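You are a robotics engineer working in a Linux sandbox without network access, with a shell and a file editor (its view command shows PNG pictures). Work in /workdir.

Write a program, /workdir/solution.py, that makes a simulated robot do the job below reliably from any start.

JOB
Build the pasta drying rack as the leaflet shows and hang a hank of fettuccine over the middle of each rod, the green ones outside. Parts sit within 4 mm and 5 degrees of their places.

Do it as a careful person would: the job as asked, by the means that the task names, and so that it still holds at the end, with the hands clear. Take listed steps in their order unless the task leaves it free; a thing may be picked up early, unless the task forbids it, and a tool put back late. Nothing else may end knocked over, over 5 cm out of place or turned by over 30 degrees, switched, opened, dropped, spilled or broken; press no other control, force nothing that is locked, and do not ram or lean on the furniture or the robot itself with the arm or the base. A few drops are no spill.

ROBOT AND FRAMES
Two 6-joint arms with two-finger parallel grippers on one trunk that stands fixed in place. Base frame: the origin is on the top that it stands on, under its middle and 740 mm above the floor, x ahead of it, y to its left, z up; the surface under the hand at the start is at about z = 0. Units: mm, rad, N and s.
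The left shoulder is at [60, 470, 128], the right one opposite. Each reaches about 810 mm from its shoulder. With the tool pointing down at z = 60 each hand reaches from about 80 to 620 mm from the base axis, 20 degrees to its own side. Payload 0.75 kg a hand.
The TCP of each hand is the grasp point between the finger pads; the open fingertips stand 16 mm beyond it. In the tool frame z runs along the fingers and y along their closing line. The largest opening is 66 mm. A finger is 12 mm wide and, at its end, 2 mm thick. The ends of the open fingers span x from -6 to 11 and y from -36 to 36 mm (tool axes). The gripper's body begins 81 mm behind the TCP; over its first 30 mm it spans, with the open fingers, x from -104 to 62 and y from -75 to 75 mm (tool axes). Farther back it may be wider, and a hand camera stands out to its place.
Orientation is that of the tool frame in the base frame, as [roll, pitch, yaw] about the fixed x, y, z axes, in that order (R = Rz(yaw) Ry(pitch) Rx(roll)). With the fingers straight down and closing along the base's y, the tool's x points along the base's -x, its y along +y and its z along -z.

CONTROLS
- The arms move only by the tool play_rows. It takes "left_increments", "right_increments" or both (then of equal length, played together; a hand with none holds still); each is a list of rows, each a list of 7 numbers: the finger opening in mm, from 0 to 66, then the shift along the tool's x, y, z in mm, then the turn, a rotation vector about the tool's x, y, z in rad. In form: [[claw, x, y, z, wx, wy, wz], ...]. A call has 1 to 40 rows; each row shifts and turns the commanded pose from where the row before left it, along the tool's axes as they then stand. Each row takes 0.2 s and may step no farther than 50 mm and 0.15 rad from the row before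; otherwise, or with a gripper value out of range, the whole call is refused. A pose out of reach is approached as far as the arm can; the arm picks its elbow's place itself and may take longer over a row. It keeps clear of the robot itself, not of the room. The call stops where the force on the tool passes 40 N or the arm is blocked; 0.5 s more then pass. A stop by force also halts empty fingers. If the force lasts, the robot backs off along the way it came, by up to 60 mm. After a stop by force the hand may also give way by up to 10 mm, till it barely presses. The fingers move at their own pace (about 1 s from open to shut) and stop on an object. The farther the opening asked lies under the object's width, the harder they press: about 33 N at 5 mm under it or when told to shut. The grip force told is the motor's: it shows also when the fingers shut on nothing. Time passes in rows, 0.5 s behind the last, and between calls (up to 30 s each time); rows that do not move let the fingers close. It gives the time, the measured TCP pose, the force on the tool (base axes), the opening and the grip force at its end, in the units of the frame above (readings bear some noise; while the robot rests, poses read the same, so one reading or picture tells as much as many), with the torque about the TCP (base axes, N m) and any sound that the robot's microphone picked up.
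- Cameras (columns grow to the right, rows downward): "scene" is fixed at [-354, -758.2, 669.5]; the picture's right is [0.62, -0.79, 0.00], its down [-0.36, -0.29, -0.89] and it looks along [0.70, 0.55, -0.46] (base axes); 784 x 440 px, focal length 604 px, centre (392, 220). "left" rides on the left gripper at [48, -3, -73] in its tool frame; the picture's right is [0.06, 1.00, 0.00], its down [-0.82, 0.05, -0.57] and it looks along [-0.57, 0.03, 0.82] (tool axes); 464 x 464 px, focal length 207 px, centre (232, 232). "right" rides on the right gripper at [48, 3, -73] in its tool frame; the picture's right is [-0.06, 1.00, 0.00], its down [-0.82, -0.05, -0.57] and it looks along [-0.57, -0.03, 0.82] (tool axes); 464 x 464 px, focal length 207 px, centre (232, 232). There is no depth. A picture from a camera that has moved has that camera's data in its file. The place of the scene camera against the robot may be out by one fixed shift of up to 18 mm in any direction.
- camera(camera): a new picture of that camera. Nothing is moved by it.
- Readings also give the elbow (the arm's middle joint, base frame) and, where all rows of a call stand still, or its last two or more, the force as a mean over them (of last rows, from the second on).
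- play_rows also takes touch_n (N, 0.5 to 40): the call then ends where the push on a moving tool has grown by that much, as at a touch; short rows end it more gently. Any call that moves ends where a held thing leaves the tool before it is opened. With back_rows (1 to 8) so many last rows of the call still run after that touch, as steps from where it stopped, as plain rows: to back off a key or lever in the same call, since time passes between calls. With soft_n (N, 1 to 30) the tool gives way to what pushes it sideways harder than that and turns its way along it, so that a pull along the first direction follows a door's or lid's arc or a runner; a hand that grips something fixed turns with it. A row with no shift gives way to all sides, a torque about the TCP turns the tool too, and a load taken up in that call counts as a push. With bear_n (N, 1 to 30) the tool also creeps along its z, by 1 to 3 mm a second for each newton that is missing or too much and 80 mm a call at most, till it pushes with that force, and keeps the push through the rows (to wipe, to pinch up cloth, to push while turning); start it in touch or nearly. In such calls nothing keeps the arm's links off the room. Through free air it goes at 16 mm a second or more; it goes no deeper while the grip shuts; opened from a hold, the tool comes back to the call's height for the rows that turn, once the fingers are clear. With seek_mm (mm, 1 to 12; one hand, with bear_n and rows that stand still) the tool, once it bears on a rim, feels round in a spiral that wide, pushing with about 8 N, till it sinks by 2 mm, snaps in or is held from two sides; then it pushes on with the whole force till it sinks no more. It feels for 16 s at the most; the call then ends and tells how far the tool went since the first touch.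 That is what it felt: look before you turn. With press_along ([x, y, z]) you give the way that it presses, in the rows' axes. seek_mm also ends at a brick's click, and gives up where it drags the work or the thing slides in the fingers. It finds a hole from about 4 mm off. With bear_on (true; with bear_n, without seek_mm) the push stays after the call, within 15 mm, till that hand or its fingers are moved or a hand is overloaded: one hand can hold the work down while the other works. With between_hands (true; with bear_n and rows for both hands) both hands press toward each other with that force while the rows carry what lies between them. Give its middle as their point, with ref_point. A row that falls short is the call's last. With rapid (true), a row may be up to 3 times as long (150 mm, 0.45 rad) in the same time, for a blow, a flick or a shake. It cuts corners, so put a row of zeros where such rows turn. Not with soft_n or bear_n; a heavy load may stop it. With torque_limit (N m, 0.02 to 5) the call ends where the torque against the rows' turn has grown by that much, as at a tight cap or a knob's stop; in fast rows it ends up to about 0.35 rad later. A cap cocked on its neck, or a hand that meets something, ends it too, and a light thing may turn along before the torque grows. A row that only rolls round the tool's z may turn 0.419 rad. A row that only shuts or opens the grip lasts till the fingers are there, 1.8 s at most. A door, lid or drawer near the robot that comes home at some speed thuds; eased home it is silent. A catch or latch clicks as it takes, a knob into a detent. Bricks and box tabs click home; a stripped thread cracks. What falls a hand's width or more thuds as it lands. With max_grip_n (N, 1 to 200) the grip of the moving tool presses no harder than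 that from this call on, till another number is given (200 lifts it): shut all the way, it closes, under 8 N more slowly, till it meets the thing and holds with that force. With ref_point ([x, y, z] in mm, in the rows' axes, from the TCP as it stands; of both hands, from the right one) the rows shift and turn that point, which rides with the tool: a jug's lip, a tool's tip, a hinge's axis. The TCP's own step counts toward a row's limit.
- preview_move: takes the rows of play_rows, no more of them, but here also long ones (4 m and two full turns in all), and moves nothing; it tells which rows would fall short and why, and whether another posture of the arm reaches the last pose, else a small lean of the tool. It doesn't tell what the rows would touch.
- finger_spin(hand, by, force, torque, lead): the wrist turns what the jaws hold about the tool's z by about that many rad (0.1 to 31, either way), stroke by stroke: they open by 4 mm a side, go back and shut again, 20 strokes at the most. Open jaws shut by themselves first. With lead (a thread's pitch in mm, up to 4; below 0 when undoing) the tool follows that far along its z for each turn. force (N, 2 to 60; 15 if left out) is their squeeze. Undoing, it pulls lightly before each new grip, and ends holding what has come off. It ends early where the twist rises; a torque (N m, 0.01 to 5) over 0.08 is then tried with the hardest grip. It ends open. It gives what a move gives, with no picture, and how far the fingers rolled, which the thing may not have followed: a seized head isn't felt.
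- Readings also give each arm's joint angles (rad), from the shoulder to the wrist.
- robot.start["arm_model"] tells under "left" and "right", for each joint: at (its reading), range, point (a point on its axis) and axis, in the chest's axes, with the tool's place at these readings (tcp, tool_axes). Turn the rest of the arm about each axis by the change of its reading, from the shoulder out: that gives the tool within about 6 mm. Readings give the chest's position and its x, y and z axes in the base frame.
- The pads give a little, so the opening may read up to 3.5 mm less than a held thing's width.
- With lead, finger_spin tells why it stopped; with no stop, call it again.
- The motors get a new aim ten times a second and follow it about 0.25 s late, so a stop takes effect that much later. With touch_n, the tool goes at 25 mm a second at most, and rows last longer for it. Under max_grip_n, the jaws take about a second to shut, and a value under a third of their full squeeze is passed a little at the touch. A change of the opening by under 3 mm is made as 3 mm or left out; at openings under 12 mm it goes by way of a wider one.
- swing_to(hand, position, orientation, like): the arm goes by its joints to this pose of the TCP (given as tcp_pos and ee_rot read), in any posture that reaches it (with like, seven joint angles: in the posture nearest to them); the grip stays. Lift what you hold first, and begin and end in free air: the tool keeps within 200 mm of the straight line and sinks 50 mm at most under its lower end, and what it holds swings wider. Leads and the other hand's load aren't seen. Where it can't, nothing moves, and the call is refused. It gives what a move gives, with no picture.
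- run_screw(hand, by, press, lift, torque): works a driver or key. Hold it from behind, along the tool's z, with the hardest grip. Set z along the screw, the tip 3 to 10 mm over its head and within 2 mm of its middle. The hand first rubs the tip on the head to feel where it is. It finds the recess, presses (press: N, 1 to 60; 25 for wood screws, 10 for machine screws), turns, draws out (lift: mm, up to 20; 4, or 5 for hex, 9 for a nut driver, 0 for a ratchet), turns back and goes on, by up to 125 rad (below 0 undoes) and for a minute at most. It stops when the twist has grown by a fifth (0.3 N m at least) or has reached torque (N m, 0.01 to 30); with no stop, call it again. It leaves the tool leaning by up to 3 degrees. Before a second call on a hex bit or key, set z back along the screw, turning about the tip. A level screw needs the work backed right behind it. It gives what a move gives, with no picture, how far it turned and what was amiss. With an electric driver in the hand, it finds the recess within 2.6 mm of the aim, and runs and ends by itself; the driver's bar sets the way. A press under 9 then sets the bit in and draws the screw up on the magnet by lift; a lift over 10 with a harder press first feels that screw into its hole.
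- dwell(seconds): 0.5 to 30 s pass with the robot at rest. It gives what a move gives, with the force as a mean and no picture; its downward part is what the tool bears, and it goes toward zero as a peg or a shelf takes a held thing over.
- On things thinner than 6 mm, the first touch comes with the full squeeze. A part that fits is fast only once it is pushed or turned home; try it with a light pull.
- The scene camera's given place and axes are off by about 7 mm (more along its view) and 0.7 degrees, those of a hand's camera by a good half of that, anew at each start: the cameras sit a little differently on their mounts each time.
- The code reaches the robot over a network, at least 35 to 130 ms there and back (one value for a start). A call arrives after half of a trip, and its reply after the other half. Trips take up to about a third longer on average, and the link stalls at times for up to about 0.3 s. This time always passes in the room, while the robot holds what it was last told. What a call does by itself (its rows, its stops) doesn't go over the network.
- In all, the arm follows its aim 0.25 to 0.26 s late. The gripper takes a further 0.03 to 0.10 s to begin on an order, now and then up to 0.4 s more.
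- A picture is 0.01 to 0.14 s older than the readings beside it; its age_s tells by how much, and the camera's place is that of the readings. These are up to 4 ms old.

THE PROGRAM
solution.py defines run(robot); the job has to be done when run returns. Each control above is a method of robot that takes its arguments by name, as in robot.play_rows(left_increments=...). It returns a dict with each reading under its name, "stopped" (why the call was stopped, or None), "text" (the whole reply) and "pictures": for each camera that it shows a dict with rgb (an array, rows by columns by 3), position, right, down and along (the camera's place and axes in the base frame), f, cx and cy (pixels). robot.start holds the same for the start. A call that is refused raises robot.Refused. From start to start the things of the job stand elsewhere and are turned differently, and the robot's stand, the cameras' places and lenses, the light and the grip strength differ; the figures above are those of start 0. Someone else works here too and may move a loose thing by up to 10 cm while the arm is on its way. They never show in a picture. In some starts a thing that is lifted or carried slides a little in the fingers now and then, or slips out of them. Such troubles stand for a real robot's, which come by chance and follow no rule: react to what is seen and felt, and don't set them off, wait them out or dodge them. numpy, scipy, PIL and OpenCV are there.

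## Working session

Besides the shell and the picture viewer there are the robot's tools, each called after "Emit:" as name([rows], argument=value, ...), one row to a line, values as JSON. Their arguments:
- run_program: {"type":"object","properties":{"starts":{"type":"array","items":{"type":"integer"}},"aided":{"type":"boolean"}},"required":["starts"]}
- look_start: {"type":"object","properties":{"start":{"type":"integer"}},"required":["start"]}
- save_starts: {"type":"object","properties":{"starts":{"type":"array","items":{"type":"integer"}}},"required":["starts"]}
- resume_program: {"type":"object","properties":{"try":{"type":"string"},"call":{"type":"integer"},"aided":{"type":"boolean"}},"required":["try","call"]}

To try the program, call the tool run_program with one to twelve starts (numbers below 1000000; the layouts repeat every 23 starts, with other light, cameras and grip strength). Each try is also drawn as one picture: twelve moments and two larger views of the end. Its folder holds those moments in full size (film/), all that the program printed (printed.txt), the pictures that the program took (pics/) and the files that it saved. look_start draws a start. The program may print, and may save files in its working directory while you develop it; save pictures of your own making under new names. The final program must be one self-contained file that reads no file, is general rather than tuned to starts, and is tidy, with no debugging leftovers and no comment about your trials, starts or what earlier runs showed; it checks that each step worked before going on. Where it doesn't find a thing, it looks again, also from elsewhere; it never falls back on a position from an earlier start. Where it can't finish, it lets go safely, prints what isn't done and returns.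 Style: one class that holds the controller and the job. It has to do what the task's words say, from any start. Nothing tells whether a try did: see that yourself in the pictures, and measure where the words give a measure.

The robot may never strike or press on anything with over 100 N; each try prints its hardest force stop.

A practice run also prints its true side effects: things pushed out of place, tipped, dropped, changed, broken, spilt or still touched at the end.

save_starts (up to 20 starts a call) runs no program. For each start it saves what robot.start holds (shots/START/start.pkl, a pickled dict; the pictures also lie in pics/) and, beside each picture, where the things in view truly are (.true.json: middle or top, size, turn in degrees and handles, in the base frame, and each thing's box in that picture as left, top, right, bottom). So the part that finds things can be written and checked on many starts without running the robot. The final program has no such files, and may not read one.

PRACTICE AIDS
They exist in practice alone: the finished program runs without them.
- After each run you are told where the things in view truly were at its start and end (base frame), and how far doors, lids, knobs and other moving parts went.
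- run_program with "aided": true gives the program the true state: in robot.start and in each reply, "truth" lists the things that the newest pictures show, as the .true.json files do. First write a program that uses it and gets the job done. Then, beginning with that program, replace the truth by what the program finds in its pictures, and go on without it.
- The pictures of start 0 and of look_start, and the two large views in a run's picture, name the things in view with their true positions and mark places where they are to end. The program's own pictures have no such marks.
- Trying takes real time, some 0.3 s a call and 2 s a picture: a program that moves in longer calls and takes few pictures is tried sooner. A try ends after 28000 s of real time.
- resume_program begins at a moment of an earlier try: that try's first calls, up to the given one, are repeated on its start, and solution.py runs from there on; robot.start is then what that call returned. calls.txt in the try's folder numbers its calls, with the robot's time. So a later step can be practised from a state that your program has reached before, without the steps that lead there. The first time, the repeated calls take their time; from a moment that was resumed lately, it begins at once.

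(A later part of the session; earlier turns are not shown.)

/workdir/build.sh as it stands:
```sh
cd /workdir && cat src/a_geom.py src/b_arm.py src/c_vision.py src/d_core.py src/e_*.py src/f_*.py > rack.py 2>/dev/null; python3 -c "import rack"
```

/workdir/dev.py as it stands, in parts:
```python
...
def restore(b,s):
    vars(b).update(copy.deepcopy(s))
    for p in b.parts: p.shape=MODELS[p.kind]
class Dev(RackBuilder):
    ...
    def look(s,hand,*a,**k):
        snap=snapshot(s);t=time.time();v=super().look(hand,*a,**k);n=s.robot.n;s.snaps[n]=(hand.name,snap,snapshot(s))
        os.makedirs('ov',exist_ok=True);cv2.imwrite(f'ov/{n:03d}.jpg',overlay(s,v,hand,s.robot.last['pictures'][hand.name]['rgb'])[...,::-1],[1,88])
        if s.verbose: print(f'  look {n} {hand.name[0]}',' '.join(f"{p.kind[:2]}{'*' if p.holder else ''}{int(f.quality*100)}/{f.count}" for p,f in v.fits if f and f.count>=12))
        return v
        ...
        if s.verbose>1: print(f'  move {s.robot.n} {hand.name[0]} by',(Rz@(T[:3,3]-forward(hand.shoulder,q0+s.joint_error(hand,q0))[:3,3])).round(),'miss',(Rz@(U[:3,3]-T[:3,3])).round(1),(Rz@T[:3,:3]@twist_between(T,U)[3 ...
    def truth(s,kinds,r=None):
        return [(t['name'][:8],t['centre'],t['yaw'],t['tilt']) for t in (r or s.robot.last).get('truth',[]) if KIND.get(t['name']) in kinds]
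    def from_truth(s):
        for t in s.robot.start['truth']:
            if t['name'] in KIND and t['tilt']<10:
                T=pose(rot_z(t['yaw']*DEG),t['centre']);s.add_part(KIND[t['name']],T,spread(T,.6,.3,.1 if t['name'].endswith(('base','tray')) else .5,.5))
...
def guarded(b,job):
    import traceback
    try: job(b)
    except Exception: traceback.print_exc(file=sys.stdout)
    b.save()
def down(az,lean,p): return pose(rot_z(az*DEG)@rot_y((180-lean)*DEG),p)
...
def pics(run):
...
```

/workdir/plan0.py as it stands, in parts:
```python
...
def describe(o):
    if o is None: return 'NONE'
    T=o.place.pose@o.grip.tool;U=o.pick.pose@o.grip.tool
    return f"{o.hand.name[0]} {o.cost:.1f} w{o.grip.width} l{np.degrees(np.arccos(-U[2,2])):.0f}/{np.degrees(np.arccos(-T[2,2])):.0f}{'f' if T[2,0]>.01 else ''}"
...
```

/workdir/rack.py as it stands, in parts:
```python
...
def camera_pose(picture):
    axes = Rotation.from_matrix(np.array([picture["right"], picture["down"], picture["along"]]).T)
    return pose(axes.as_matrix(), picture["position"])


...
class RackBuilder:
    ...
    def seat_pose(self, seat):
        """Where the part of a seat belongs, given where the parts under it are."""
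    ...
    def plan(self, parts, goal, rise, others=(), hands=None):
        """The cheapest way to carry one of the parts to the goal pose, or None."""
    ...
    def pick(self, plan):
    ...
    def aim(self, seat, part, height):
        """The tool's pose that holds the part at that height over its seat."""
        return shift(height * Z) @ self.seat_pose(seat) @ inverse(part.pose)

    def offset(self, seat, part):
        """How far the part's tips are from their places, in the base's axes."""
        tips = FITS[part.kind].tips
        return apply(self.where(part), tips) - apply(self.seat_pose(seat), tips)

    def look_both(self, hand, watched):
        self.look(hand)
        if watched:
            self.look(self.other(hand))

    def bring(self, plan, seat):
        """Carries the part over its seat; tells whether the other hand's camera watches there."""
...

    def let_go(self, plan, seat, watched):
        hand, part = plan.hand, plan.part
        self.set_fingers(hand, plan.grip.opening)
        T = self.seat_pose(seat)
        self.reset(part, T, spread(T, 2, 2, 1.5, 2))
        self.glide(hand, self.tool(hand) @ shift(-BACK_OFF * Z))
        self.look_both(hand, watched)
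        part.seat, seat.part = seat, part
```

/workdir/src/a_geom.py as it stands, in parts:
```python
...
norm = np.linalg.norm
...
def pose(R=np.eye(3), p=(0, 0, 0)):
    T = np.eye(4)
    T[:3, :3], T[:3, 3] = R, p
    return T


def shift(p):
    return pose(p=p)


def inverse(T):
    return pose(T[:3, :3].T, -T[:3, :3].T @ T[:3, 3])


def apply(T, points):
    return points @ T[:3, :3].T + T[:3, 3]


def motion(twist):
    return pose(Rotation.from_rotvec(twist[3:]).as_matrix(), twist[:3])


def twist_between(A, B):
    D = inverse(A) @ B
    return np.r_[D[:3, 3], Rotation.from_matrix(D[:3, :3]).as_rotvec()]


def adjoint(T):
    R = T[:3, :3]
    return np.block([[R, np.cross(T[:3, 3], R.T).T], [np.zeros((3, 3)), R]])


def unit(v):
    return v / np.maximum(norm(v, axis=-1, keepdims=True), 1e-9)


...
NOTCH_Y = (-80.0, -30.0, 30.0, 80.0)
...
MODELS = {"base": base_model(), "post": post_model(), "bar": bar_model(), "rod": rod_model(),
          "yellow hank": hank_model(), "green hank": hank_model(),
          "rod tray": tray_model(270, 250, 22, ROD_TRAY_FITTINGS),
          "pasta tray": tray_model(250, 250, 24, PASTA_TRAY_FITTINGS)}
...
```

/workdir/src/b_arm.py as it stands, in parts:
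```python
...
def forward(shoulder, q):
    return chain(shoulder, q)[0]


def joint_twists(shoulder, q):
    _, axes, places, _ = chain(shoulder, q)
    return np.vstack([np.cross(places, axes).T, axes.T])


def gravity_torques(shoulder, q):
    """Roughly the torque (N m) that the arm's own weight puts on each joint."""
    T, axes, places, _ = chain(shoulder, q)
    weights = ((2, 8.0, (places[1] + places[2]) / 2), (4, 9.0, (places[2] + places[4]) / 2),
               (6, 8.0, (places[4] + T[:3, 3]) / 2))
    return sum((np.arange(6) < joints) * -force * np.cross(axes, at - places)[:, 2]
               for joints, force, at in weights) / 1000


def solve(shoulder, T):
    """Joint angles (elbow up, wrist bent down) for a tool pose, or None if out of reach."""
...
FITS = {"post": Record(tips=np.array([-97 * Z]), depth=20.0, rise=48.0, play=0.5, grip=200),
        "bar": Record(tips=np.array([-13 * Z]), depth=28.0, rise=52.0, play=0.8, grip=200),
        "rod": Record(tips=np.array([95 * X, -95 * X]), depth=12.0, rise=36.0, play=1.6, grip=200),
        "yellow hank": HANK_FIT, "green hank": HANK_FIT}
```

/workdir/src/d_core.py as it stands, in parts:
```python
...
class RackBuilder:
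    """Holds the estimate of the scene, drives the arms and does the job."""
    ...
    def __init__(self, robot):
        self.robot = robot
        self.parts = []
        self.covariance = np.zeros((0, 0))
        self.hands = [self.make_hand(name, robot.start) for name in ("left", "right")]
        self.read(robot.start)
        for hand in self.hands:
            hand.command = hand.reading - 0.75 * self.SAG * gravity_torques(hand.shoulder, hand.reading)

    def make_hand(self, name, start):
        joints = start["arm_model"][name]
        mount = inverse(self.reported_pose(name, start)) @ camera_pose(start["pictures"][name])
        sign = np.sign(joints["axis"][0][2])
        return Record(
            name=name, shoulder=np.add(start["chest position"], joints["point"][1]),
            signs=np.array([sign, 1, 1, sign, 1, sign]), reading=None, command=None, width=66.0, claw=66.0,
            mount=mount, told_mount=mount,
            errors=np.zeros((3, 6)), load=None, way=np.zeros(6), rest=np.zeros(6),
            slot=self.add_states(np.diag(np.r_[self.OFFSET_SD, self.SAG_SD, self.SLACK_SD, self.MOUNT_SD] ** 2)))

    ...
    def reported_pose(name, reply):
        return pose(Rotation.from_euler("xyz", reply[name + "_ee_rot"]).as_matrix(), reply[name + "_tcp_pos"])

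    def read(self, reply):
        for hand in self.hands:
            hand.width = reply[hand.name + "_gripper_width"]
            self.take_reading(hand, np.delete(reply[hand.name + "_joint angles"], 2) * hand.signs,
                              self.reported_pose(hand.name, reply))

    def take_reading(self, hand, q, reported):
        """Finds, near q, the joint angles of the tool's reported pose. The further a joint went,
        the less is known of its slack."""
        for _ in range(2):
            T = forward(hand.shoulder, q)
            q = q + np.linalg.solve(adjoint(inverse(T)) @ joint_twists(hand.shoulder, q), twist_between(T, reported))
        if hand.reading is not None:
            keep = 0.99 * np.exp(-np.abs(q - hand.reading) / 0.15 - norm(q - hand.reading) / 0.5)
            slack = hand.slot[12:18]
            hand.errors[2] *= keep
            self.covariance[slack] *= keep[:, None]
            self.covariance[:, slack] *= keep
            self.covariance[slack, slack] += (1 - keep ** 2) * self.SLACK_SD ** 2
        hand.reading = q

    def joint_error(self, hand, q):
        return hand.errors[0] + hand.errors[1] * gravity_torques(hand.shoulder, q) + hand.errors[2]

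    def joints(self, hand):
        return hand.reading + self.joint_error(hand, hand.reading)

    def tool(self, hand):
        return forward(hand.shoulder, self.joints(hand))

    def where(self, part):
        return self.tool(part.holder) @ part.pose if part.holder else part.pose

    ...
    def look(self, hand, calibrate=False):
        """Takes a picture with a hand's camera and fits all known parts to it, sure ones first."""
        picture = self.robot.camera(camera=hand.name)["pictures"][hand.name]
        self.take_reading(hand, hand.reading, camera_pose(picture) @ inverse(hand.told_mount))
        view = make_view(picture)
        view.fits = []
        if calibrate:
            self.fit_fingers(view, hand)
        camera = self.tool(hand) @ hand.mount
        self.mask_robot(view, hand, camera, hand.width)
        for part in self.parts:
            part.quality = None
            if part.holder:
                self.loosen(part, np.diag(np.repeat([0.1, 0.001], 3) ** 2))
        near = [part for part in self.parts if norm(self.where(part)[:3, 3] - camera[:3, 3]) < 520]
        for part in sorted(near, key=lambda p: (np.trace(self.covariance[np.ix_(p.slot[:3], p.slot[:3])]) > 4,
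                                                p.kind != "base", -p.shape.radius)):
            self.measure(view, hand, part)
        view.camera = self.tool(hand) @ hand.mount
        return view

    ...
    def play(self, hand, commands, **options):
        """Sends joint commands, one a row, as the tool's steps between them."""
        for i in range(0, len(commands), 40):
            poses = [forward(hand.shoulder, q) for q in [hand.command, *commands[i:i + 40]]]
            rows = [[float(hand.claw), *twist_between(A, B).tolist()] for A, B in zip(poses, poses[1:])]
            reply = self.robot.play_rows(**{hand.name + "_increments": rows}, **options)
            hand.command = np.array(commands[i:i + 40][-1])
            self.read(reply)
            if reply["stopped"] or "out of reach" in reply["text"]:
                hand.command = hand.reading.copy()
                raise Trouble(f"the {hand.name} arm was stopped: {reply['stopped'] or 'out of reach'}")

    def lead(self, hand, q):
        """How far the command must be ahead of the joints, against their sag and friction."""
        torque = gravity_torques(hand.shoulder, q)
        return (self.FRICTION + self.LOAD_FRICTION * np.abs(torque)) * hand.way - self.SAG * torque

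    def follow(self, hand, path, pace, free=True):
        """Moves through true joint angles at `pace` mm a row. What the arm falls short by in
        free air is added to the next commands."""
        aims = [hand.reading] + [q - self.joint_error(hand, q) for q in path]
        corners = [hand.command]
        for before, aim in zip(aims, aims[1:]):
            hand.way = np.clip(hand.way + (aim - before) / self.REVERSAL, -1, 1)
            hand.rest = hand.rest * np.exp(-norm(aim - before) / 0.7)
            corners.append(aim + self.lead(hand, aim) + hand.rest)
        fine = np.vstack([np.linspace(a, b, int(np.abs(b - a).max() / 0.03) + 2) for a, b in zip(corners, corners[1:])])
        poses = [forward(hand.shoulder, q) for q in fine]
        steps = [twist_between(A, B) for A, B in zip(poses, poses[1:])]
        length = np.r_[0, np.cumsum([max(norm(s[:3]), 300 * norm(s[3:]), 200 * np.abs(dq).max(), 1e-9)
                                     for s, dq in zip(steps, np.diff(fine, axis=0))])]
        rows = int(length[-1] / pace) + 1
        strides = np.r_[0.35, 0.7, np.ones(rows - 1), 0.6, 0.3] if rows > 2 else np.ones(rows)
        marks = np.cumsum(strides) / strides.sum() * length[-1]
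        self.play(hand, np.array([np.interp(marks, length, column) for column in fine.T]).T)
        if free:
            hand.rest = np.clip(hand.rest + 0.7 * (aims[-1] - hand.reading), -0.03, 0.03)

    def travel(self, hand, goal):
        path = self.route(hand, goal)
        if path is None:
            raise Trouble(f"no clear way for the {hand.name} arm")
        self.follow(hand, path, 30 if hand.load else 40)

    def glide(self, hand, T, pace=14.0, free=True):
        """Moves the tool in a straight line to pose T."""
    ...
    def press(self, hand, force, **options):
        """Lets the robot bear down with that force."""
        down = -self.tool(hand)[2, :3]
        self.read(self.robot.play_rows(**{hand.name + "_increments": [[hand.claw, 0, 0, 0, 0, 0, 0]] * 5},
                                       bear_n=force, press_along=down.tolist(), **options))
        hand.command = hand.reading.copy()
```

View /workdir/v/m.png

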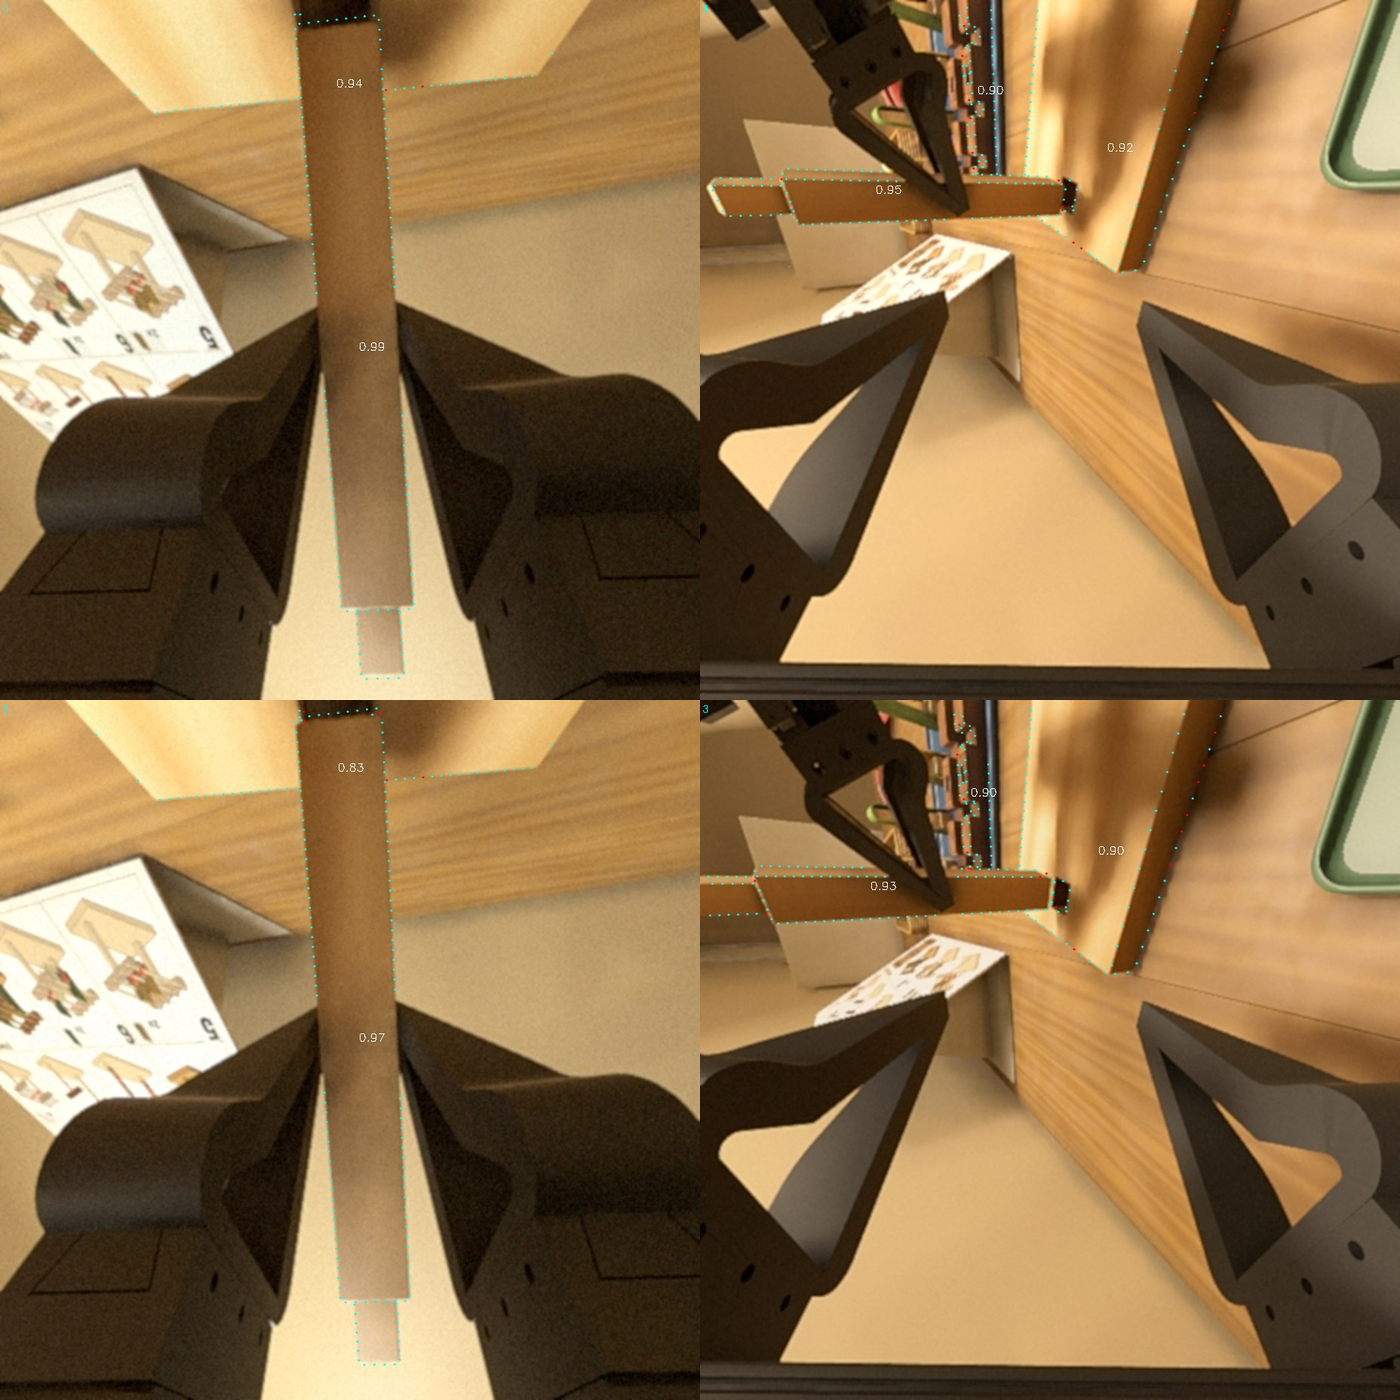

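```bash
cd /workdir && python3 - <<'E'
from dev import *
np.set_printoptions(precision=1)
P,log,sn=pics('020_start0')
B=RackBuilder.__new__(RackBuilder);last=None
for n,name,k,r in log:
    if name!='camera': last=r;continue
    restore(B,sn[n][2]);h=B.hands[k['camera']=='right']
    if last is None: print(n,h.told_mount[:3,3]);continue
    T=B.reported_pose(h.name,last);M=inverse(T)@camera_pose(P[n])
    print(n,h.name[0],twist_between(h.told_mount,M)*[1,1,1,1e3,1e3,1e3],M[:3,3],last[h.name+'_ee_rot'],{a:b for a,b in P[n].items() if a!='rgb'} if n in(4,63) else '')
E
```

```text
1 [ 48.5   2.6 -72.3]
2 [ 47.6  -2.7 -72.1]
4 l [ 0.7 -0.4 -0.1 -0.1 -0.4  0.5] [ 48.   -2.  -71.9] [-3.131, 0.061, 2.854] {'position': [240.8, 153.3, 314.7], 'right': [0.2271, 0.9738, -0.013], 'down': [0.7637, -0.1698, 0.6229], 'along': [0.6043, -0.1513, -0.7822], 'f': 207.2, 'cx': 232.0, 'cy': 232.0, 'age_s': 0.037}
6 r [ 0.5 -0.1 -0.1 -0.  -0.5  1.4] [ 48.6   3.1 -72.3] [3.135, 0.002, -2.735] 
8 r [ 1.1 -0.   0.3 -0.4  3.9 -2.1] [ 48.3   3.6 -72.1] [-3.133, 0.182, -1.87] 
10 l [ 0.1 -0.5 -0.3  0.5 -0.9 -0.7] [ 48.2  -2.6 -72.1] [3.115, 0.217, 1.979] 
12 r [ 1.3 -0.1 -0.6 -1.3 -1.1  1. ] [ 48.8   3.9 -72.7] [-3.03, 1.043, -1.475] 
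14 r [ 1.1  0.3 -0.6 -0.1  0.7  0.9] [ 48.6   3.6 -73. ] [-3.04, 1.051, -1.497] 
21 r [ 1.3  0.3 -0.5  0.5  0.9  1.2] [ 48.4   3.9 -72.9] [-3.047, 1.04, -1.482] 
23 r [-0.4  0.2 -1.1  1.   0.2  1.4] [ 49.    2.2 -73.3] [-3.115, 1.037, 2.929] 
25 l [ 1.   0.4 -0.5 -1.1 -0.9  0.2] [ 47.6  -1.7 -72.8] [-2.126, -0.053, 3.03] 
27 r [ 0.3  0.  -1.3  0.  -0.2  1.6] [ 49.2   2.9 -73.4] [-3.096, 1.016, 2.937] 
28 l [ 1.   0.5 -0.6 -1.3 -0.4  0.1] [ 47.6  -1.6 -72.8] [-2.126, -0.054, 3.03] 
45 r [ 0.1 -0.1 -1.3  0.3 -1.5  1.3] [ 49.3   2.7 -73.3] [-3.093, 1.023, 2.939] 
46 l [ 0.9  0.6 -0.7 -1.4 -0.9 -1.1] [ 47.6  -1.8 -73. ] [-2.129, -0.061, 3.032] 
63 r [-0.2  0.3 -1.2 -0.1 -0.1  1.6] [ 48.9   2.3 -73.4] [-3.07, 1.021, 2.958] {'position': [362.1, -73.9, 120.7], 'right': [0.2714, 0.9624, 0.0139], 'down': [-0.0663, 0.0042, 0.9978], 'along': [0.9601, -0.2717, 0.065], 'f': 207.2, 'cx': 232.0, 'cy': 232.0, 'age_s': 0.031}
64 l [ 0.9  0.4 -0.8 -1.3 -0.2 -0.1] [ 47.7  -1.8 -73. ] [-2.129, -0.064, 3.033] 
81 r [-0.2  0.2 -1.3 -0.6 -1.   1.9] [ 49.1   2.4 -73.5] [-3.055, 1.054, 2.962] 
82 l [ 0.9  0.2 -0.7 -0.8  0.6 -1.3] [ 47.8  -1.8 -72.8] [-2.129, -0.064, 3.033] 
```

```bash
cd /workdir && cat > t.py <<'E'
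from dev import *
from scipy.optimize import least_squares
np.set_printoptions(precision=1)
P,log,sn=pics('020_start0')
B=RackBuilder.__new__(RackBuilder)
restore(B,sn[27][2]);h=B.hands[1];cam0=B.tool(h)@h.mount;q0=h.reading.copy();err=B.joint_error(h,q0);print(q0,gravity_torques(h.shoulder,q0))
g0=cv2.cvtColor(P[27]['rgb'],cv2.COLOR_RGB2GRAY);m=np.zeros_like(g0);m[:160]=255;m[:,185:275]=0
pts=cv2.goodFeaturesToTrack(g0,200,.004,6,mask=m)
ray=np.c_[(pts[:,0]-231.5)/207.2,np.ones(len(pts))]@cam0[:3,:3].T;o=cam0[:3,3]
t=-o[2]/ray[:,2];W=o+ray*t[:,None];base=[p for p in B.parts if p.kind=='base'][0]
W2=o+ray*((24-o[2])/ray[:,2])[:,None];L=apply(inverse(base.pose),W2);onb=(np.abs(L[:,0])<126)&(np.abs(L[:,1])<76);W[onb]=W2[onb]
ok=(t>0)&((W[:,0]<600)&~((W[:,0]>500)&(W[:,1]<-240)))
# leaflet plane
n=unit(np.array([-265,0,193.]));tl=((np.array([520,0,0])-o)@n)/(ray@n);WL=o+ray*tl[:,None];onl=(WL[:,1]<-255)&(WL[:,2]>0)&(tl>0);W[onl]=WL[onl];ok|=onl
for n in (23,45,63,81):
    g=cv2.cvtColor(P[n]['rgb'],cv2.COLOR_RGB2GRAY);p1,st,e=cv2.calcOpticalFlowPyrLK(g0,g,pts,None,winSize=(15,15))
    restore(B,sn[n][2]);h2=B.hands[1];cam=forward(h.shoulder,h2.reading+err)@h.mount;k=ok&(st[:,0]>0)
    def res(x):
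        C=apply(inverse(cam@motion(x*[1,1,1,1e-3,1e-3,1e-3])),W[k]);return np.r_[(C[:,:2]/C[:,2:]*207.2+231.5-p1[k,0]).ravel()]
    r=least_squares(res,np.zeros(6),loss='cauchy',f_scale=.3);x=r.x
    print(n,k.sum(),'world',cam[:3,:3]@x[:3],cam[:3,:3]@x[3:],np.median(abs(r.fun)),'joints',1000*np.linalg.solve(joint_twists(h.shoulder,q0),adjoint(cam)@(x*[1,1,1,1e-3,1e-3,1e-3])),'ekf',1000*(B.joint_error(h2,q0)-err),h2.way)
E
python3 t.py
```

```text
[ 1.1  0.5  1.5 -1.1  1.1  1.8] [ 0.   7.8  3.5  0.6 -0.2  0. ]
23 106 world [-1.   0.5  0.6] [-1.8 -0.2  1.8] 6.644537786467652 joints [ 2.4 -0.9 -0.7  0.3  2.2 -2.6] ekf [-3.7 -2.1  0.2  5.1 -4.3 -3.7] [ 1.   1.   0.9 -1.   1.   1. ]
45 137 world [-0.5 -0.8  0.3] [ 1.5 -0.4  2.4] 1.2002446175035004 joints [-0.1 -4.2  6.4 -1.8 -3.8  2.6] ekf [-0.5  0.1 -1.2  1.2 -1.1 -2. ] [-0.5 -1.  -1.   1.   1.  -1. ]
63 124 world [-1.2  1.5 -0.7] [-1.2 -7.4 -1.7] 3.2845266098981867 joints [ 5.4  3.9 -2.  -6.8  6.8  8.7] ekf [ 0.3  0.9 -1.9 -0.1 -2.1 -2.2] [ 1. -1. -1.  1.  1. -1.]
81 111 world [-0.2 -0.6  1.7] [1.6 8.3 4.4] 2.749249253190584 joints [ -2.4  -5.6   1.1   8.9  -5.8 -11.5] ekf [-0.1  2.  -2.1 -3.  -3.5 -2. ] [ 1. -1. -1.  1.  1. -1.]
```

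```bash
cd /workdir && cat > mv.py <<'E'
from dev import *
np.set_printoptions(precision=1,linewidth=220,formatter={'float':lambda v:'%5.1f'%v})
log,sn=pickle.load(open(f'runs/{sys.argv[1]}/dev.pkl','rb'))
for n,name,k,r in log:
    if 'move' in r and int(sys.argv[2])<=n<=int(sys.argv[3]):
        m=r['move'];sh=np.array([60,470*(1 if m['hand']=='left' else -1),128.]);tau=gravity_torques(sh,m['q1'])
        print(n,m['hand'][0],'want',np.clip(1000*(m['aim']-m['q0']),-99,99),'miss',1000*(m['q1']-m['aim']),'lag',1000*(m['c1']-m['q1']+RackBuilder.SAG*tau))
E
python3 mv.py 020_start0 11 60
```

```text
11 r want [-66.5  99.0 -99.0  99.0 -99.0 -99.0] miss [  4.4  -2.1  -4.7 -15.3   3.0  12.2] lag [ -5.0  16.1  -2.9  19.3  -7.2 -15.5]
13 r want [ 28.2  87.3 -99.0 -29.8 -14.8  59.3] miss [ -1.8   3.1  -5.6  -1.9  -4.7   7.0] lag [  2.3  12.6  -0.0   9.2  -0.3 -10.0]
15 r want [ 24.0  73.4 -99.0 -39.9  -2.9  53.4] miss [  3.8  -1.3   4.5   2.4  -1.9   2.9] lag [ -2.2  15.4  -7.6   3.9   0.3  -8.5]
16 r want [ -3.7   1.3  -4.5  -2.4   1.8  -2.9] miss [ -1.4   4.0  -5.7  -1.2  -1.8  -6.5] lag [ -4.0  11.0  -0.4   5.8   3.6  -3.7]
17 r want [  1.4  -4.0   5.8   1.2   1.7   6.4] miss [ -1.7   3.5  -1.5   1.2   0.0   3.9] lag [  1.5 -21.8  14.7   4.9   5.1  -6.9]
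18 r want [  1.7  -3.5   1.5  -1.2  -0.1  -3.9] miss [ -0.9  -2.1   6.6   2.2   0.7  -4.4] lag [  2.1 -18.7   7.6   2.2   4.4  -4.5]
20 r want [  0.1 -48.1 -47.2 -99.0  44.5  99.0] miss [  0.5   0.2   3.1  -3.3   6.3   2.8] lag [  1.3 -18.5  -9.6   4.8   1.0  -3.7]
22 r want [ 99.0 -99.0  99.0 -99.0  99.0  99.0] miss [  2.8   1.2   5.2  -5.4   7.1  12.5] lag [ -0.4  12.1   2.8   3.3  -2.3  -5.1]
24 l want [ 99.0  99.0 -99.0 -99.0 -99.0 -99.0] miss [  0.4  -1.0  -1.0  -5.2   1.7  -2.5] lag [ -0.0  14.8   8.1   1.2  -5.5   2.8]
26 r want [-15.0  27.6  -4.8   8.8 -11.6  10.5] miss [ -2.0  -1.7   4.0   2.0  -7.3  -4.2] lag [ -2.7  14.1 -13.4   4.1   0.1   1.3]
29 r want [  1.5   9.5   1.9  -6.5   2.9  14.2] miss [ -2.4  -1.4  -6.6   5.4  -4.3  -5.9] lag [  3.5  15.0   0.0  -5.2   5.7   5.9]
30 r want [  2.7   6.1   9.6  -8.7   1.2  13.9] miss [  1.2   7.3 -11.1  -0.4   6.0  -2.1] lag [  1.4   7.2  17.6  -2.9  -0.1   5.9]
31 r want [ -0.9   7.0  19.4  -9.1 -15.1  25.3] miss [ -0.8  -0.8   1.3  -0.8  -1.6  -4.6] lag [ -1.6  10.3  12.6  -2.0  -1.7   9.4]
32 r want [  1.3 -32.8 -23.5  22.8  23.9 -50.4] miss [ -0.8   2.1   3.0   1.0  -0.4  -3.3] lag [  0.8 -18.6  -3.8   0.8   4.4   2.3]
33 r want [  1.1  12.9   7.7 -11.3 -10.2  29.1] miss [ -1.0  -3.8   5.5  -6.8  -5.3  12.2] lag [  2.9  12.3   5.5   3.7   2.4  -6.0]
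34 r want [  1.1   8.5  -2.5   3.7   2.2  -4.5] miss [ -0.7  -1.9   0.7   3.0  -0.4  -6.9] lag [  3.3  13.1  -0.7   1.3   3.8   0.6]
35 r want [  0.9  16.2   7.6 -12.4  -8.6  29.7] miss [  0.2  -3.7  -4.9  -1.1   5.9 -16.3] lag [  2.7  16.3  11.6   0.6  -5.1  18.7]
36 r want [  0.1 -30.1 -17.2  23.3  16.5 -39.4] miss [  0.2   4.2   2.5  -4.5   0.2   0.0] lag [  2.0 -17.9  -9.9   8.2   7.5  -2.8]
37 r want [  2.0  10.1   9.3  -5.2  -9.2  26.8] miss [ -2.6  -0.8  -6.1   6.8   0.9  -4.0] lag [  5.1  10.6  11.1  -3.9  -0.7   6.4]
38 r want [  2.6   5.4   9.1  -9.9  -4.0  11.6] miss [ -1.4  -1.1  -3.9   7.7   1.4  -1.2] lag [  5.6  11.6  13.1 -10.2  -1.9   6.3]
39 r want [  1.6  15.4  12.2 -17.0 -10.4  24.0] miss [  4.6  -4.9  -1.3 -13.2   5.7 -10.3] lag [  0.3  16.2  13.0   5.8  -7.3  16.1]
40 r want [ -6.4 -28.2 -22.0  35.0  15.3 -46.7] miss [  3.3   4.5   3.5  -9.5   1.9   6.3] lag [ -3.1 -19.4  -6.3   7.0   3.6  -6.1]
41 r want [ -5.2  11.0   6.1  -0.9 -13.9  17.9] miss [  1.9  -2.6   3.4   4.3  -1.4   4.4] lag [ -4.1  11.1   5.3  -0.9  -1.6  -3.3]
42 r want [ -1.8   7.3  -0.4  -7.3  -1.6   3.2] miss [ -0.6  -2.3   1.4   3.0  -2.5  -1.5] lag [ -2.9  12.7   3.8  -6.4   0.4  -0.4]
43 r want [  0.7  16.5   7.0 -12.3  -6.5  24.3] miss [  2.3  -7.0   1.3  -9.6   2.8 -12.1] lag [ -3.4  19.0   4.1   4.4  -3.3  11.3]
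44 r want [ -0.1 -27.4 -22.4  32.3  21.2 -42.4] miss [ -1.8   4.1  -0.9  -3.6  -1.8  -0.2] lag [ -0.1 -18.3  -7.5   3.0   8.3  -5.4]
47 r want [ -3.9   9.7  12.7  -5.5  -6.3  15.7] miss [  1.7  -2.7   1.1   1.5  -1.5  -1.1] lag [ -3.8  11.9   5.2  -3.3   2.0   0.7]
48 r want [ -1.6   7.4   1.9  -4.6  -1.6   8.8] miss [  1.5  -1.7  -1.2   0.8   2.1  -0.9] lag [ -4.8  12.9   6.8  -4.1  -0.6   1.3]
49 r want [ -1.3  16.1   9.5 -10.1 -11.1  23.9] miss [ -0.2   0.8  -2.2  -2.3   0.6   0.7] lag [ -4.3  11.5   8.6  -1.3  -0.7   0.1]
50 r want [  1.1 -31.5 -25.3  25.1  22.9 -58.0] miss [ -1.5   4.8   0.8  -3.7   3.2  -1.8] lag [ -1.0 -18.8  -8.3   4.8   3.6  -2.7]
51 r want [  2.2  13.1   4.6  -5.3 -12.4  25.2] miss [ -0.7  -2.6  -0.2  -2.6  -4.3   8.3] lag [  1.7  11.8   5.3   2.4   1.7  -6.3]
52 r want [  0.8   7.2   3.2  -0.4   1.2  -0.7] miss [ -0.5  -2.7   2.1  -0.7  -1.9  -0.6] lag [  2.0  13.7   4.2   2.0   3.7  -3.7]
53 r want [  0.7  16.9   6.3  -8.5  -7.1  23.2] miss [  2.2  -8.4   2.3  -6.6   2.2 -12.8] lag [ -0.5  21.3   2.6   8.1  -0.7   9.7]
54 r want [ -2.3 -28.1 -19.2  27.4  18.9 -40.5] miss [  0.0   9.1  -8.6   4.0   8.9  -9.8] lag [ -2.9 -22.5  -0.4   1.6  -0.6   1.9]
55 r want [  4.3   4.6  21.5 -13.1 -16.4  37.9] miss [  1.1  -5.3   4.7  -0.5  -3.7   7.8] lag [  0.3  12.2   6.2  -1.1  -1.3  -3.8]
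56 r want [ -1.1  10.0  -1.7  -2.5   0.6  -0.2] miss [  1.1   0.6   2.6   0.9  -1.5   1.5] lag [ -3.9  10.1   0.3  -2.2  -0.2  -3.0]
57 r want [ -1.0  13.6   5.8 -10.0  -7.5  21.1] miss [  1.9  -5.1  -5.9  -6.5   7.4 -13.5] lag [ -6.3  15.5  11.7   4.7  -8.9  11.3]
58 r want [ -5.7 -27.4 -18.4  27.5  12.1 -44.6] miss [ -0.7   5.1  -4.9  -1.2   4.7  -6.3] lag [ -3.7 -20.8  -3.2   3.7   0.9  -0.7]
59 r want [ -3.3  11.1  13.4  -9.6 -18.2  29.1] miss [  1.1  -3.5   1.2  -1.4  -1.2   4.6] lag [ -5.0  10.8   8.0   0.4  -3.6  -2.0]
60 r want [ -1.1   8.1   1.8  -1.6  -1.9   3.0] miss [  0.4  -0.9  -0.5   0.1  -2.2   2.1] lag [ -5.0  10.7   8.8  -0.2  -1.8  -2.7]
```

```bash
cd /workdir && cat > ed.py <<'E'
def sub(f,a,b):
    f=f if '/' in f or f.endswith('.py') else next(iter(__import__('glob').glob(f'src/{f}_*.py')))
    s=open(f).read();assert s.count(a)==1,(f,s.count(a),a);open(f,'w').write(s.replace(a,b))
def between(f,a,e,b):
    "replaces from the start of a to the start of e"
    f=f if '/' in f or f.endswith('.py') else next(iter(__import__('glob').glob(f'src/{f}_*.py')))
    s=open(f).read();i=s.index(a);j=s.index(e,i+1) if e else len(s);open(f,'w').write(s[:i]+b+s[j:])
E
python3 - <<'E'
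from ed import *
between('d','    def read(self','    def joints(self','''    def read(self, reply):
        """Takes from a reply the fingers' openings, and the joint angles that give the tools' poses."""
        for hand in self.hands:
            hand.width = reply[hand.name + "_gripper_width"]
            q = np.delete(reply[hand.name + "_joint angles"], 2) * hand.signs
            for _ in range(2):
                T = forward(hand.shoulder, q)
                q = q + np.linalg.solve(tool_twists(hand.shoulder, q), twist_between(T, self.reported_pose(hand.name, reply)))
            hand.reading = q

    @staticmethod
    def slack_kept(hand, q):
        """The share of each joint's slack, as last measured, that still holds in posture q."""
        return np.exp(-np.abs(q - hand.measured_at) / 0.3 - norm(q - hand.measured_at) / 0.8)

    def age_slack(self, hand):
        keep, slack = 0.97 * self.slack_kept(hand, hand.reading), hand.slot[12:18]
        hand.errors[2] *= keep
        self.covariance[slack] *= keep[:, None]
        self.covariance[:, slack] *= keep
        self.covariance[slack, slack] += (1 - keep ** 2) * self.SLACK_SD ** 2
        hand.measured_at = hand.reading

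    def joint_error(self, hand, q):
        return (hand.errors[0] + hand.errors[1] * gravity_torques(hand.shoulder, q)
                + hand.errors[2] * self.slack_kept(hand, q))

''')
sub('d','''            hand.command = hand.reading - 0.75''','''            hand.aim = hand.measured_at = hand.reading
            hand.command = hand.reading - 0.75''')
sub('d','''        self.take_reading(hand, hand.reading, camera_pose(picture) @ inverse(hand.told_mount))
''','''        for either in self.hands:
            self.age_slack(either)
''')
sub('d','''            mount=mount, told_mount=mount,
''','''            mount=mount,
''')
sub('d','''                hand.command = hand.reading.copy()
                raise''','''                hand.command = hand.aim = hand.reading
                raise''')
sub('d','''**options))
        hand.command = hand.reading.copy()''','''**options))
        hand.command = hand.aim = hand.reading''')
between('d','''        aims = [hand.reading] + [q''','''        fine = np''','''        corners, way_length = [hand.command], norm(path[-1] - self.joints(hand))
        for q in path:
            wanted = q - self.joint_error(hand, q)
            hand.rest = hand.rest * np.exp(-norm(wanted + hand.rest - hand.aim) / 0.7)
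            hand.way = np.clip(hand.way + (wanted + hand.rest - hand.aim) / self.REVERSAL, -1, 1)
            hand.aim = wanted + hand.rest
            corners.append(hand.aim + self.lead(hand, wanted))
''')
between('d','''        if free:
''','''    def travel''','''        if free:
            load = hand.load
            tip = shift(apply(load.pose, FITS[load.kind].tips.mean(0)) if load else 0 * Z)
            twists = adjoint(inverse(tip)) @ tool_twists(hand.shoulder, wanted)
            miss = np.clip(twists @ (wanted - hand.reading), *np.outer((-1, 1), np.repeat([6, 0.02], 3)))
            hand.rest = hand.rest + np.linalg.solve(twists, miss * np.repeat([0.45 if way_length > 0.15 else 0.75, 0.2], 3))

''')
sub('b','''def gravity_torques''','''def tool_twists(shoulder, q):
    return adjoint(inverse(forward(shoulder, q))) @ joint_twists(shoulder, q)


def gravity_torques''')
sub('f','''    def let_go(''','''    def lower(self, plan, seat, watched):
        """Lines the part up just over its seat and lowers it; where it lands beside the
        opening, it is lifted and lined up again. Tells whether it is home."""
        hand, part, fit = plan.hand, plan.part, FITS[seat.kind]
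        random = np.random.default_rng(0)
        for attempt in range(10):
            aside = shift(random.normal(size=3) * [1, 1, 0] * fit.play * (attempt > 3))
            self.glide(hand, self.aim(seat, part, fit.depth + 12))
            self.look_both(hand, watched)
            for height in (6, 4, 3, 2.5, 2):
                self.glide(hand, aside @ self.aim(seat, part, fit.depth + height))
                if norm((self.offset(seat, part) - aside[:3, 3])[:, :2], axis=1).max() < fit.play and height < 5:
                    break
            self.glide(hand, aside @ self.aim(seat, part, fit.depth - 7), 6, free=False)
            if self.offset(seat, part)[:, 2].max() > fit.depth - 4:
                self.look_both(hand, watched)
                continue
            end = plan.grip.drop or -3
            for height in np.linspace(fit.depth, end, int(fit.depth / 30) + 3)[1:]:
                self.glide(hand, self.aim(seat, part, height), 8 if height == end else 14, free=False)
            self.look_both(hand, watched)
            if self.offset(seat, part)[:, 2].max() < plan.grip.drop + 3:
                return True
        return False

    def let_go(''')
sub('dev.py',"    def truth(s,kinds","""    def glide(s,hand,T,*a,**k):
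        super().glide(hand,T,*a,**k)
        if s.verbose and hand.load and getattr(s,'current',None):
            o=s.offset(s.current[1],hand.load)
            if norm(o[0,:2])<15: print('  at',s.robot.n,*o.round(1),(twist_between(s.seat_pose(s.current[1]),s.where(hand.load))[3:]*57).round(1))
    def truth(s,kinds""")
E
sh build.sh
cat > solution.py <<'E'
import sys;sys.path.insert(0,'/workdir')
from dev import *
from plan0 import describe
def run(robot): guarded(Dev(robot),job)
def job(b):
    np.set_printoptions(precision=1);b.verbose=1
    b.from_truth();L,R=b.hands
    b.look(R,True);b.look(L,True)
    for h,T in ((L,down(-20,0,[290,150,250])),(R,down(20,0,[300,-250,250])),(R,down(70,10,[290,-180,200])),(L,down(-70,10,[290,200,230]))):
        b.travel(h,solve(h.shoulder,T));b.look(h,True)
    base=next(p for p in b.parts if p.kind=='base')
    ground=Record(part=base)
    S=lambda kind,at,*sup:Record(kind=kind,at=at,supports=sup,part=None)
    posts=[S('post',x,ground) for x in (-95,95)];bars=[S('bar',0,p) for p in posts];rods=[S('rod',y,*bars) for y in NOTCH_Y]
    b.steps=[posts,bars,rods,[S('yellow hank',0,r) for r in rods[1:3]],[S('green hank',0,r) for r in rods[::3]]]
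    rest(b)
def rest(b):
  for step in b.steps:
    while any(s.part is None for s in step):
        todo=[s for s in step if s.part is None];kind=todo[0].kind;rise=FITS[kind].rise
        free=[p for p in b.parts if p.kind==kind and p.seat is None]
        plans=[b.plan(free,b.seat_pose(s),rise) for s in todo]
        tight=[b.plan(free,b.seat_pose(s),rise,[(MODELS[kind].boxes,b.seat_pose(o)) for o in todo if o is not s]) for s in todo] if len(todo)>1 else plans
        i=np.argmax([(c.cost if c else 99)-(p.cost if p else 50) for p,c in zip(plans,tight)]);seat,plan=todo[i],plans[i]
        print('PLAN',kind,describe(plan),'t',b.robot.t);b.current=plan,seat
        H=plan.hand;part=plan.part
        b.pick(plan);print('width',H.width,'inhand',twist_between(inverse(plan.twin@plan.grip.tool),part.pose)*[1,1,1,57,57,57])
        w=b.bring(plan,seat)
        if not b.lower(plan,seat,w): return
        b.let_go(plan,seat,w);print('END',twist_between(b.seat_pose(seat),part.pose)*[1,1,1,57,57,57],part.pose[:3,3],[t[1:] for t in b.truth([seat.kind]) if norm(t[1]-part.pose[:3,3])<30])
E
```

```text
(no output)
```

Emit:
run_program(starts=[0], aided=true)

```text
start 0: the program ran to its end; ended at 461 s after 350 calls; force stops 0; side effects: none; picture: runs/021_start0/film.png
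truly, at the start (base frame, mm): drying rack base middle [363.0, -72.0, 12.0], turned 164.0 degrees; rack post middle [425.0, 217.0, 101.0], turned -91.0 degrees; notched arm middle [333.0, -289.0, 17.0], turned -95.0 degrees; rack post middle [424.0, 122.0, 101.0], turned -91.0 degrees; notched arm middle [327.0, -349.0, 17.0], turned -95.0 degrees; drying rod middle [238.0, 199.0, 22.0], turned -91.0 degrees; spinach fettuccine hank middle [229.0, -428.0, 59.0], turned -95.0 degrees; drying rod middle [281.0, 198.0, 22.0], turned -91.0 degrees; egg fettuccine hank middle [289.0, -434.0, 59.0], turned -95.0 degrees; drying rod middle [324.0, 198.0, 22.0], turned -91.0 degrees; egg fettuccine hank middle [408.0, -445.0, 59.0], turned -95.0 degrees; drying rod middle [367.0, 197.0, 22.0], turned -91.0 degrees; spinach fettuccine hank middle [349.0, -439.0, 59.0], turned -95.0 degrees; pasta tray middle [324.0, -377.0, 12.0], turned -95.0 degrees; rod tray middle [333.0, 198.0, 11.0], turned -91.0 degrees; leaflet middle [616.0, -462.0, 133.0], turned -89.0 degrees
truly, at the end (base frame, mm): drying rack base middle [363.0, -72.0, 12.0], turned 164.0 degrees; rack post middle [272.0, -46.0, 101.0], turned -106.0 degrees; notched arm middle [272.0, -46.0, 182.0], turned 164.0 degrees; rack post middle [455.0, -99.0, 101.0], turned 164.0 degrees; notched arm middle [455.0, -99.0, 182.0], turned -16.0 degrees; drying rod middle [357.0, -102.0, 189.0], turned -16.0 degrees; spinach fettuccine hank middle [385.0, 4.0, 143.0], turned 164.0 degrees; drying rod middle [370.0, -43.0, 189.0], turned -16.0 degrees; egg fettuccine hank middle [351.0, -100.0, 143.0], turned 164.0 degrees; drying rod middle [342.0, -149.0, 189.0], turned -16.0 degrees; egg fettuccine hank middle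 [368.0, -42.0, 143.0], turned -16.0 degrees; drying rod middle [387.0, 4.0, 189.0], turned 164.0 degrees; spinach fettuccine hank middle [326.0, -145.0, 143.0], turned -16.0 degrees; rod tray middle [333.0, 198.0, 11.0], turned -91.0 degrees; pasta tray middle [324.0, -377.0, 12.0], turned -95.0 degrees
2  0.3 19.3] [-0.1  0.3 -0.2]
  at 297 [ 1.6  0.7 -0.8] [-0.4  0.6 -0.2]
  look 298 r ba97/25 pa100/38 ro88/44 ro80/19 ba88/20 ye81/103 ye*69/34
  look 301 r ba85/25 pa100/16 ro84/70 ro82/33 ro97/38 ro96/25 ba82/128 ba82/38 po90/16 po85/22 ye72/72 ye92/55
END [ 1.3 -0.6 -0.2 -0.9  1.  -0.5] [ 353.1 -100.   142.9] [([351.0, -100.0, 143.0], 164.0, 0)]
PLAN green hank r 6.3 w50 l45/45f t 395.0
  look 303 r pa95/89 gr94/31 gr97/38
  look 305 r pa87/59 gr96/34 gr98/53
  look 310 r pa83/40 gr*99/22 gr100/44
width 48.0 inhand [-0.5  0.1  0.3 -0.5  0.6  1. ]
  look 312 r ba82/41 ro100/24 ro94/36 ro92/26 ro88/68 ba87/43 ba71/25 gr*76/22 ye93/25
  at 313 [  0.2   0.4 117.6] [-0.1 -0.2  0. ]
  look 314 r ba91/29 ro100/24 ro98/35 ro87/24 ro92/65 ba90/36 ba75/25 gr*84/23 ye95/25
  at 315 [  0.8  -1.3 114.3] [ 0.4  0.1 -0.1]
  at 316 [  0.9   0.6 111.8] [-0.  -0.  -0.3]
  at 317 [ -0.9  -0.6 100.5] [ 0.3 -0.   0.1]
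  at 318 [-1.1 -0.2 89.7] [ 0.2 -0.1  0.2]
  at 319 [-1.4  0.4 69.4] [ 0.2 -0.   0.2]
  at 320 [-1.9  0.6 53. ] [-0.   0.1  0.3]
  at 321 [-0.8  1.2 33. ] [-0.2 -0.  -0.1]
  at 322 [-0.2  1.  12.8] [-0.   0.2  0.1]
  look 323 r ba99/25 ro99/40 ro100/18 ro72/64 ba85/23 ba78/43 gr*84/24 ye93/34 ye34/14
  look 326 r ba90/33 ro97/42 pa100/20 ro94/42 ro65/31 ro95/93 ro77/87 ba87/59 ba84/45 po71/14 ye98/31 ye35/16 gr96/26
END [ 1.2 -0.9  0.1 -1.3 -0.   0.4] [383.8   6.3 143.2] [([385.0, 4.0, 143.0], 164.0, 0)]
PLAN green hank r 1.4 w18 l15/16 t 430.6
  look 328 r pa95/56 gr73/74
  look 330 r pa99/45 gr67/88
  look 334 r pa100/43 gr*78/86
width 21.1 inhand [-1.  -0.   3.1  0.   0.1  0.2]
  look 336 r ba82/19 pa89/66 ro65/44 ro78/55 ro97/30 ro73/40 ba77/48 po77/12 gr78/35 ye87/43 ye85/46 gr*70/81
  at 337 [  0.2  -0.3 120.4] [ 0.   0.1 -0.3]
  look 338 r ba85/22 pa86/82 ro72/46 ro70/60 ro92/34 ro78/42 ba99/18 ba77/45 gr83/35 ye85/40 ye88/44 gr*68/80
  at 339 [ -0.3   1.1 113.5] [-0.  -0.1  0.1]
  at 340 [ -0.2   0.2 111.6] [-0.1 -0.2  0. ]
  at 341 [ -0.3  -0.5 101.3] [-0.1 -0.2  0. ]
  at 342 [ 0.1  0.6 86.1] [-0.1 -0.2 -0.3]
  at 343 [-1.4 -0.2 63.4] [-0.1 -0.1 -0.3]
  at 344 [-1.3  0.4 41.2] [-0.1 -0.1  0. ]
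  at 345 [-0.4  0.8 20.9] [-0.3 -0.   0.2]
  at 346 [ 0.3  1.3 -1.1] [-0.4  0.1 -0.1]
  look 347 r pa99/69 ro89/30 ro84/48 ba78/77 ba89/25 ye52/70 ye64/19 gr*80/46
  look 350 r ba89/12 pa99/74 ro91/52 ro40/17 ro78/71 ba76/126 ba86/30 gr77/19 ye64/47 ye83/61 gr80/56
END [ 1.4  0.4 -1.1  0.4  1.5 -0.6] [ 327.7 -145.9  142.1] [([326.0, -145.0, 143.0], -16.0, 0)]
```

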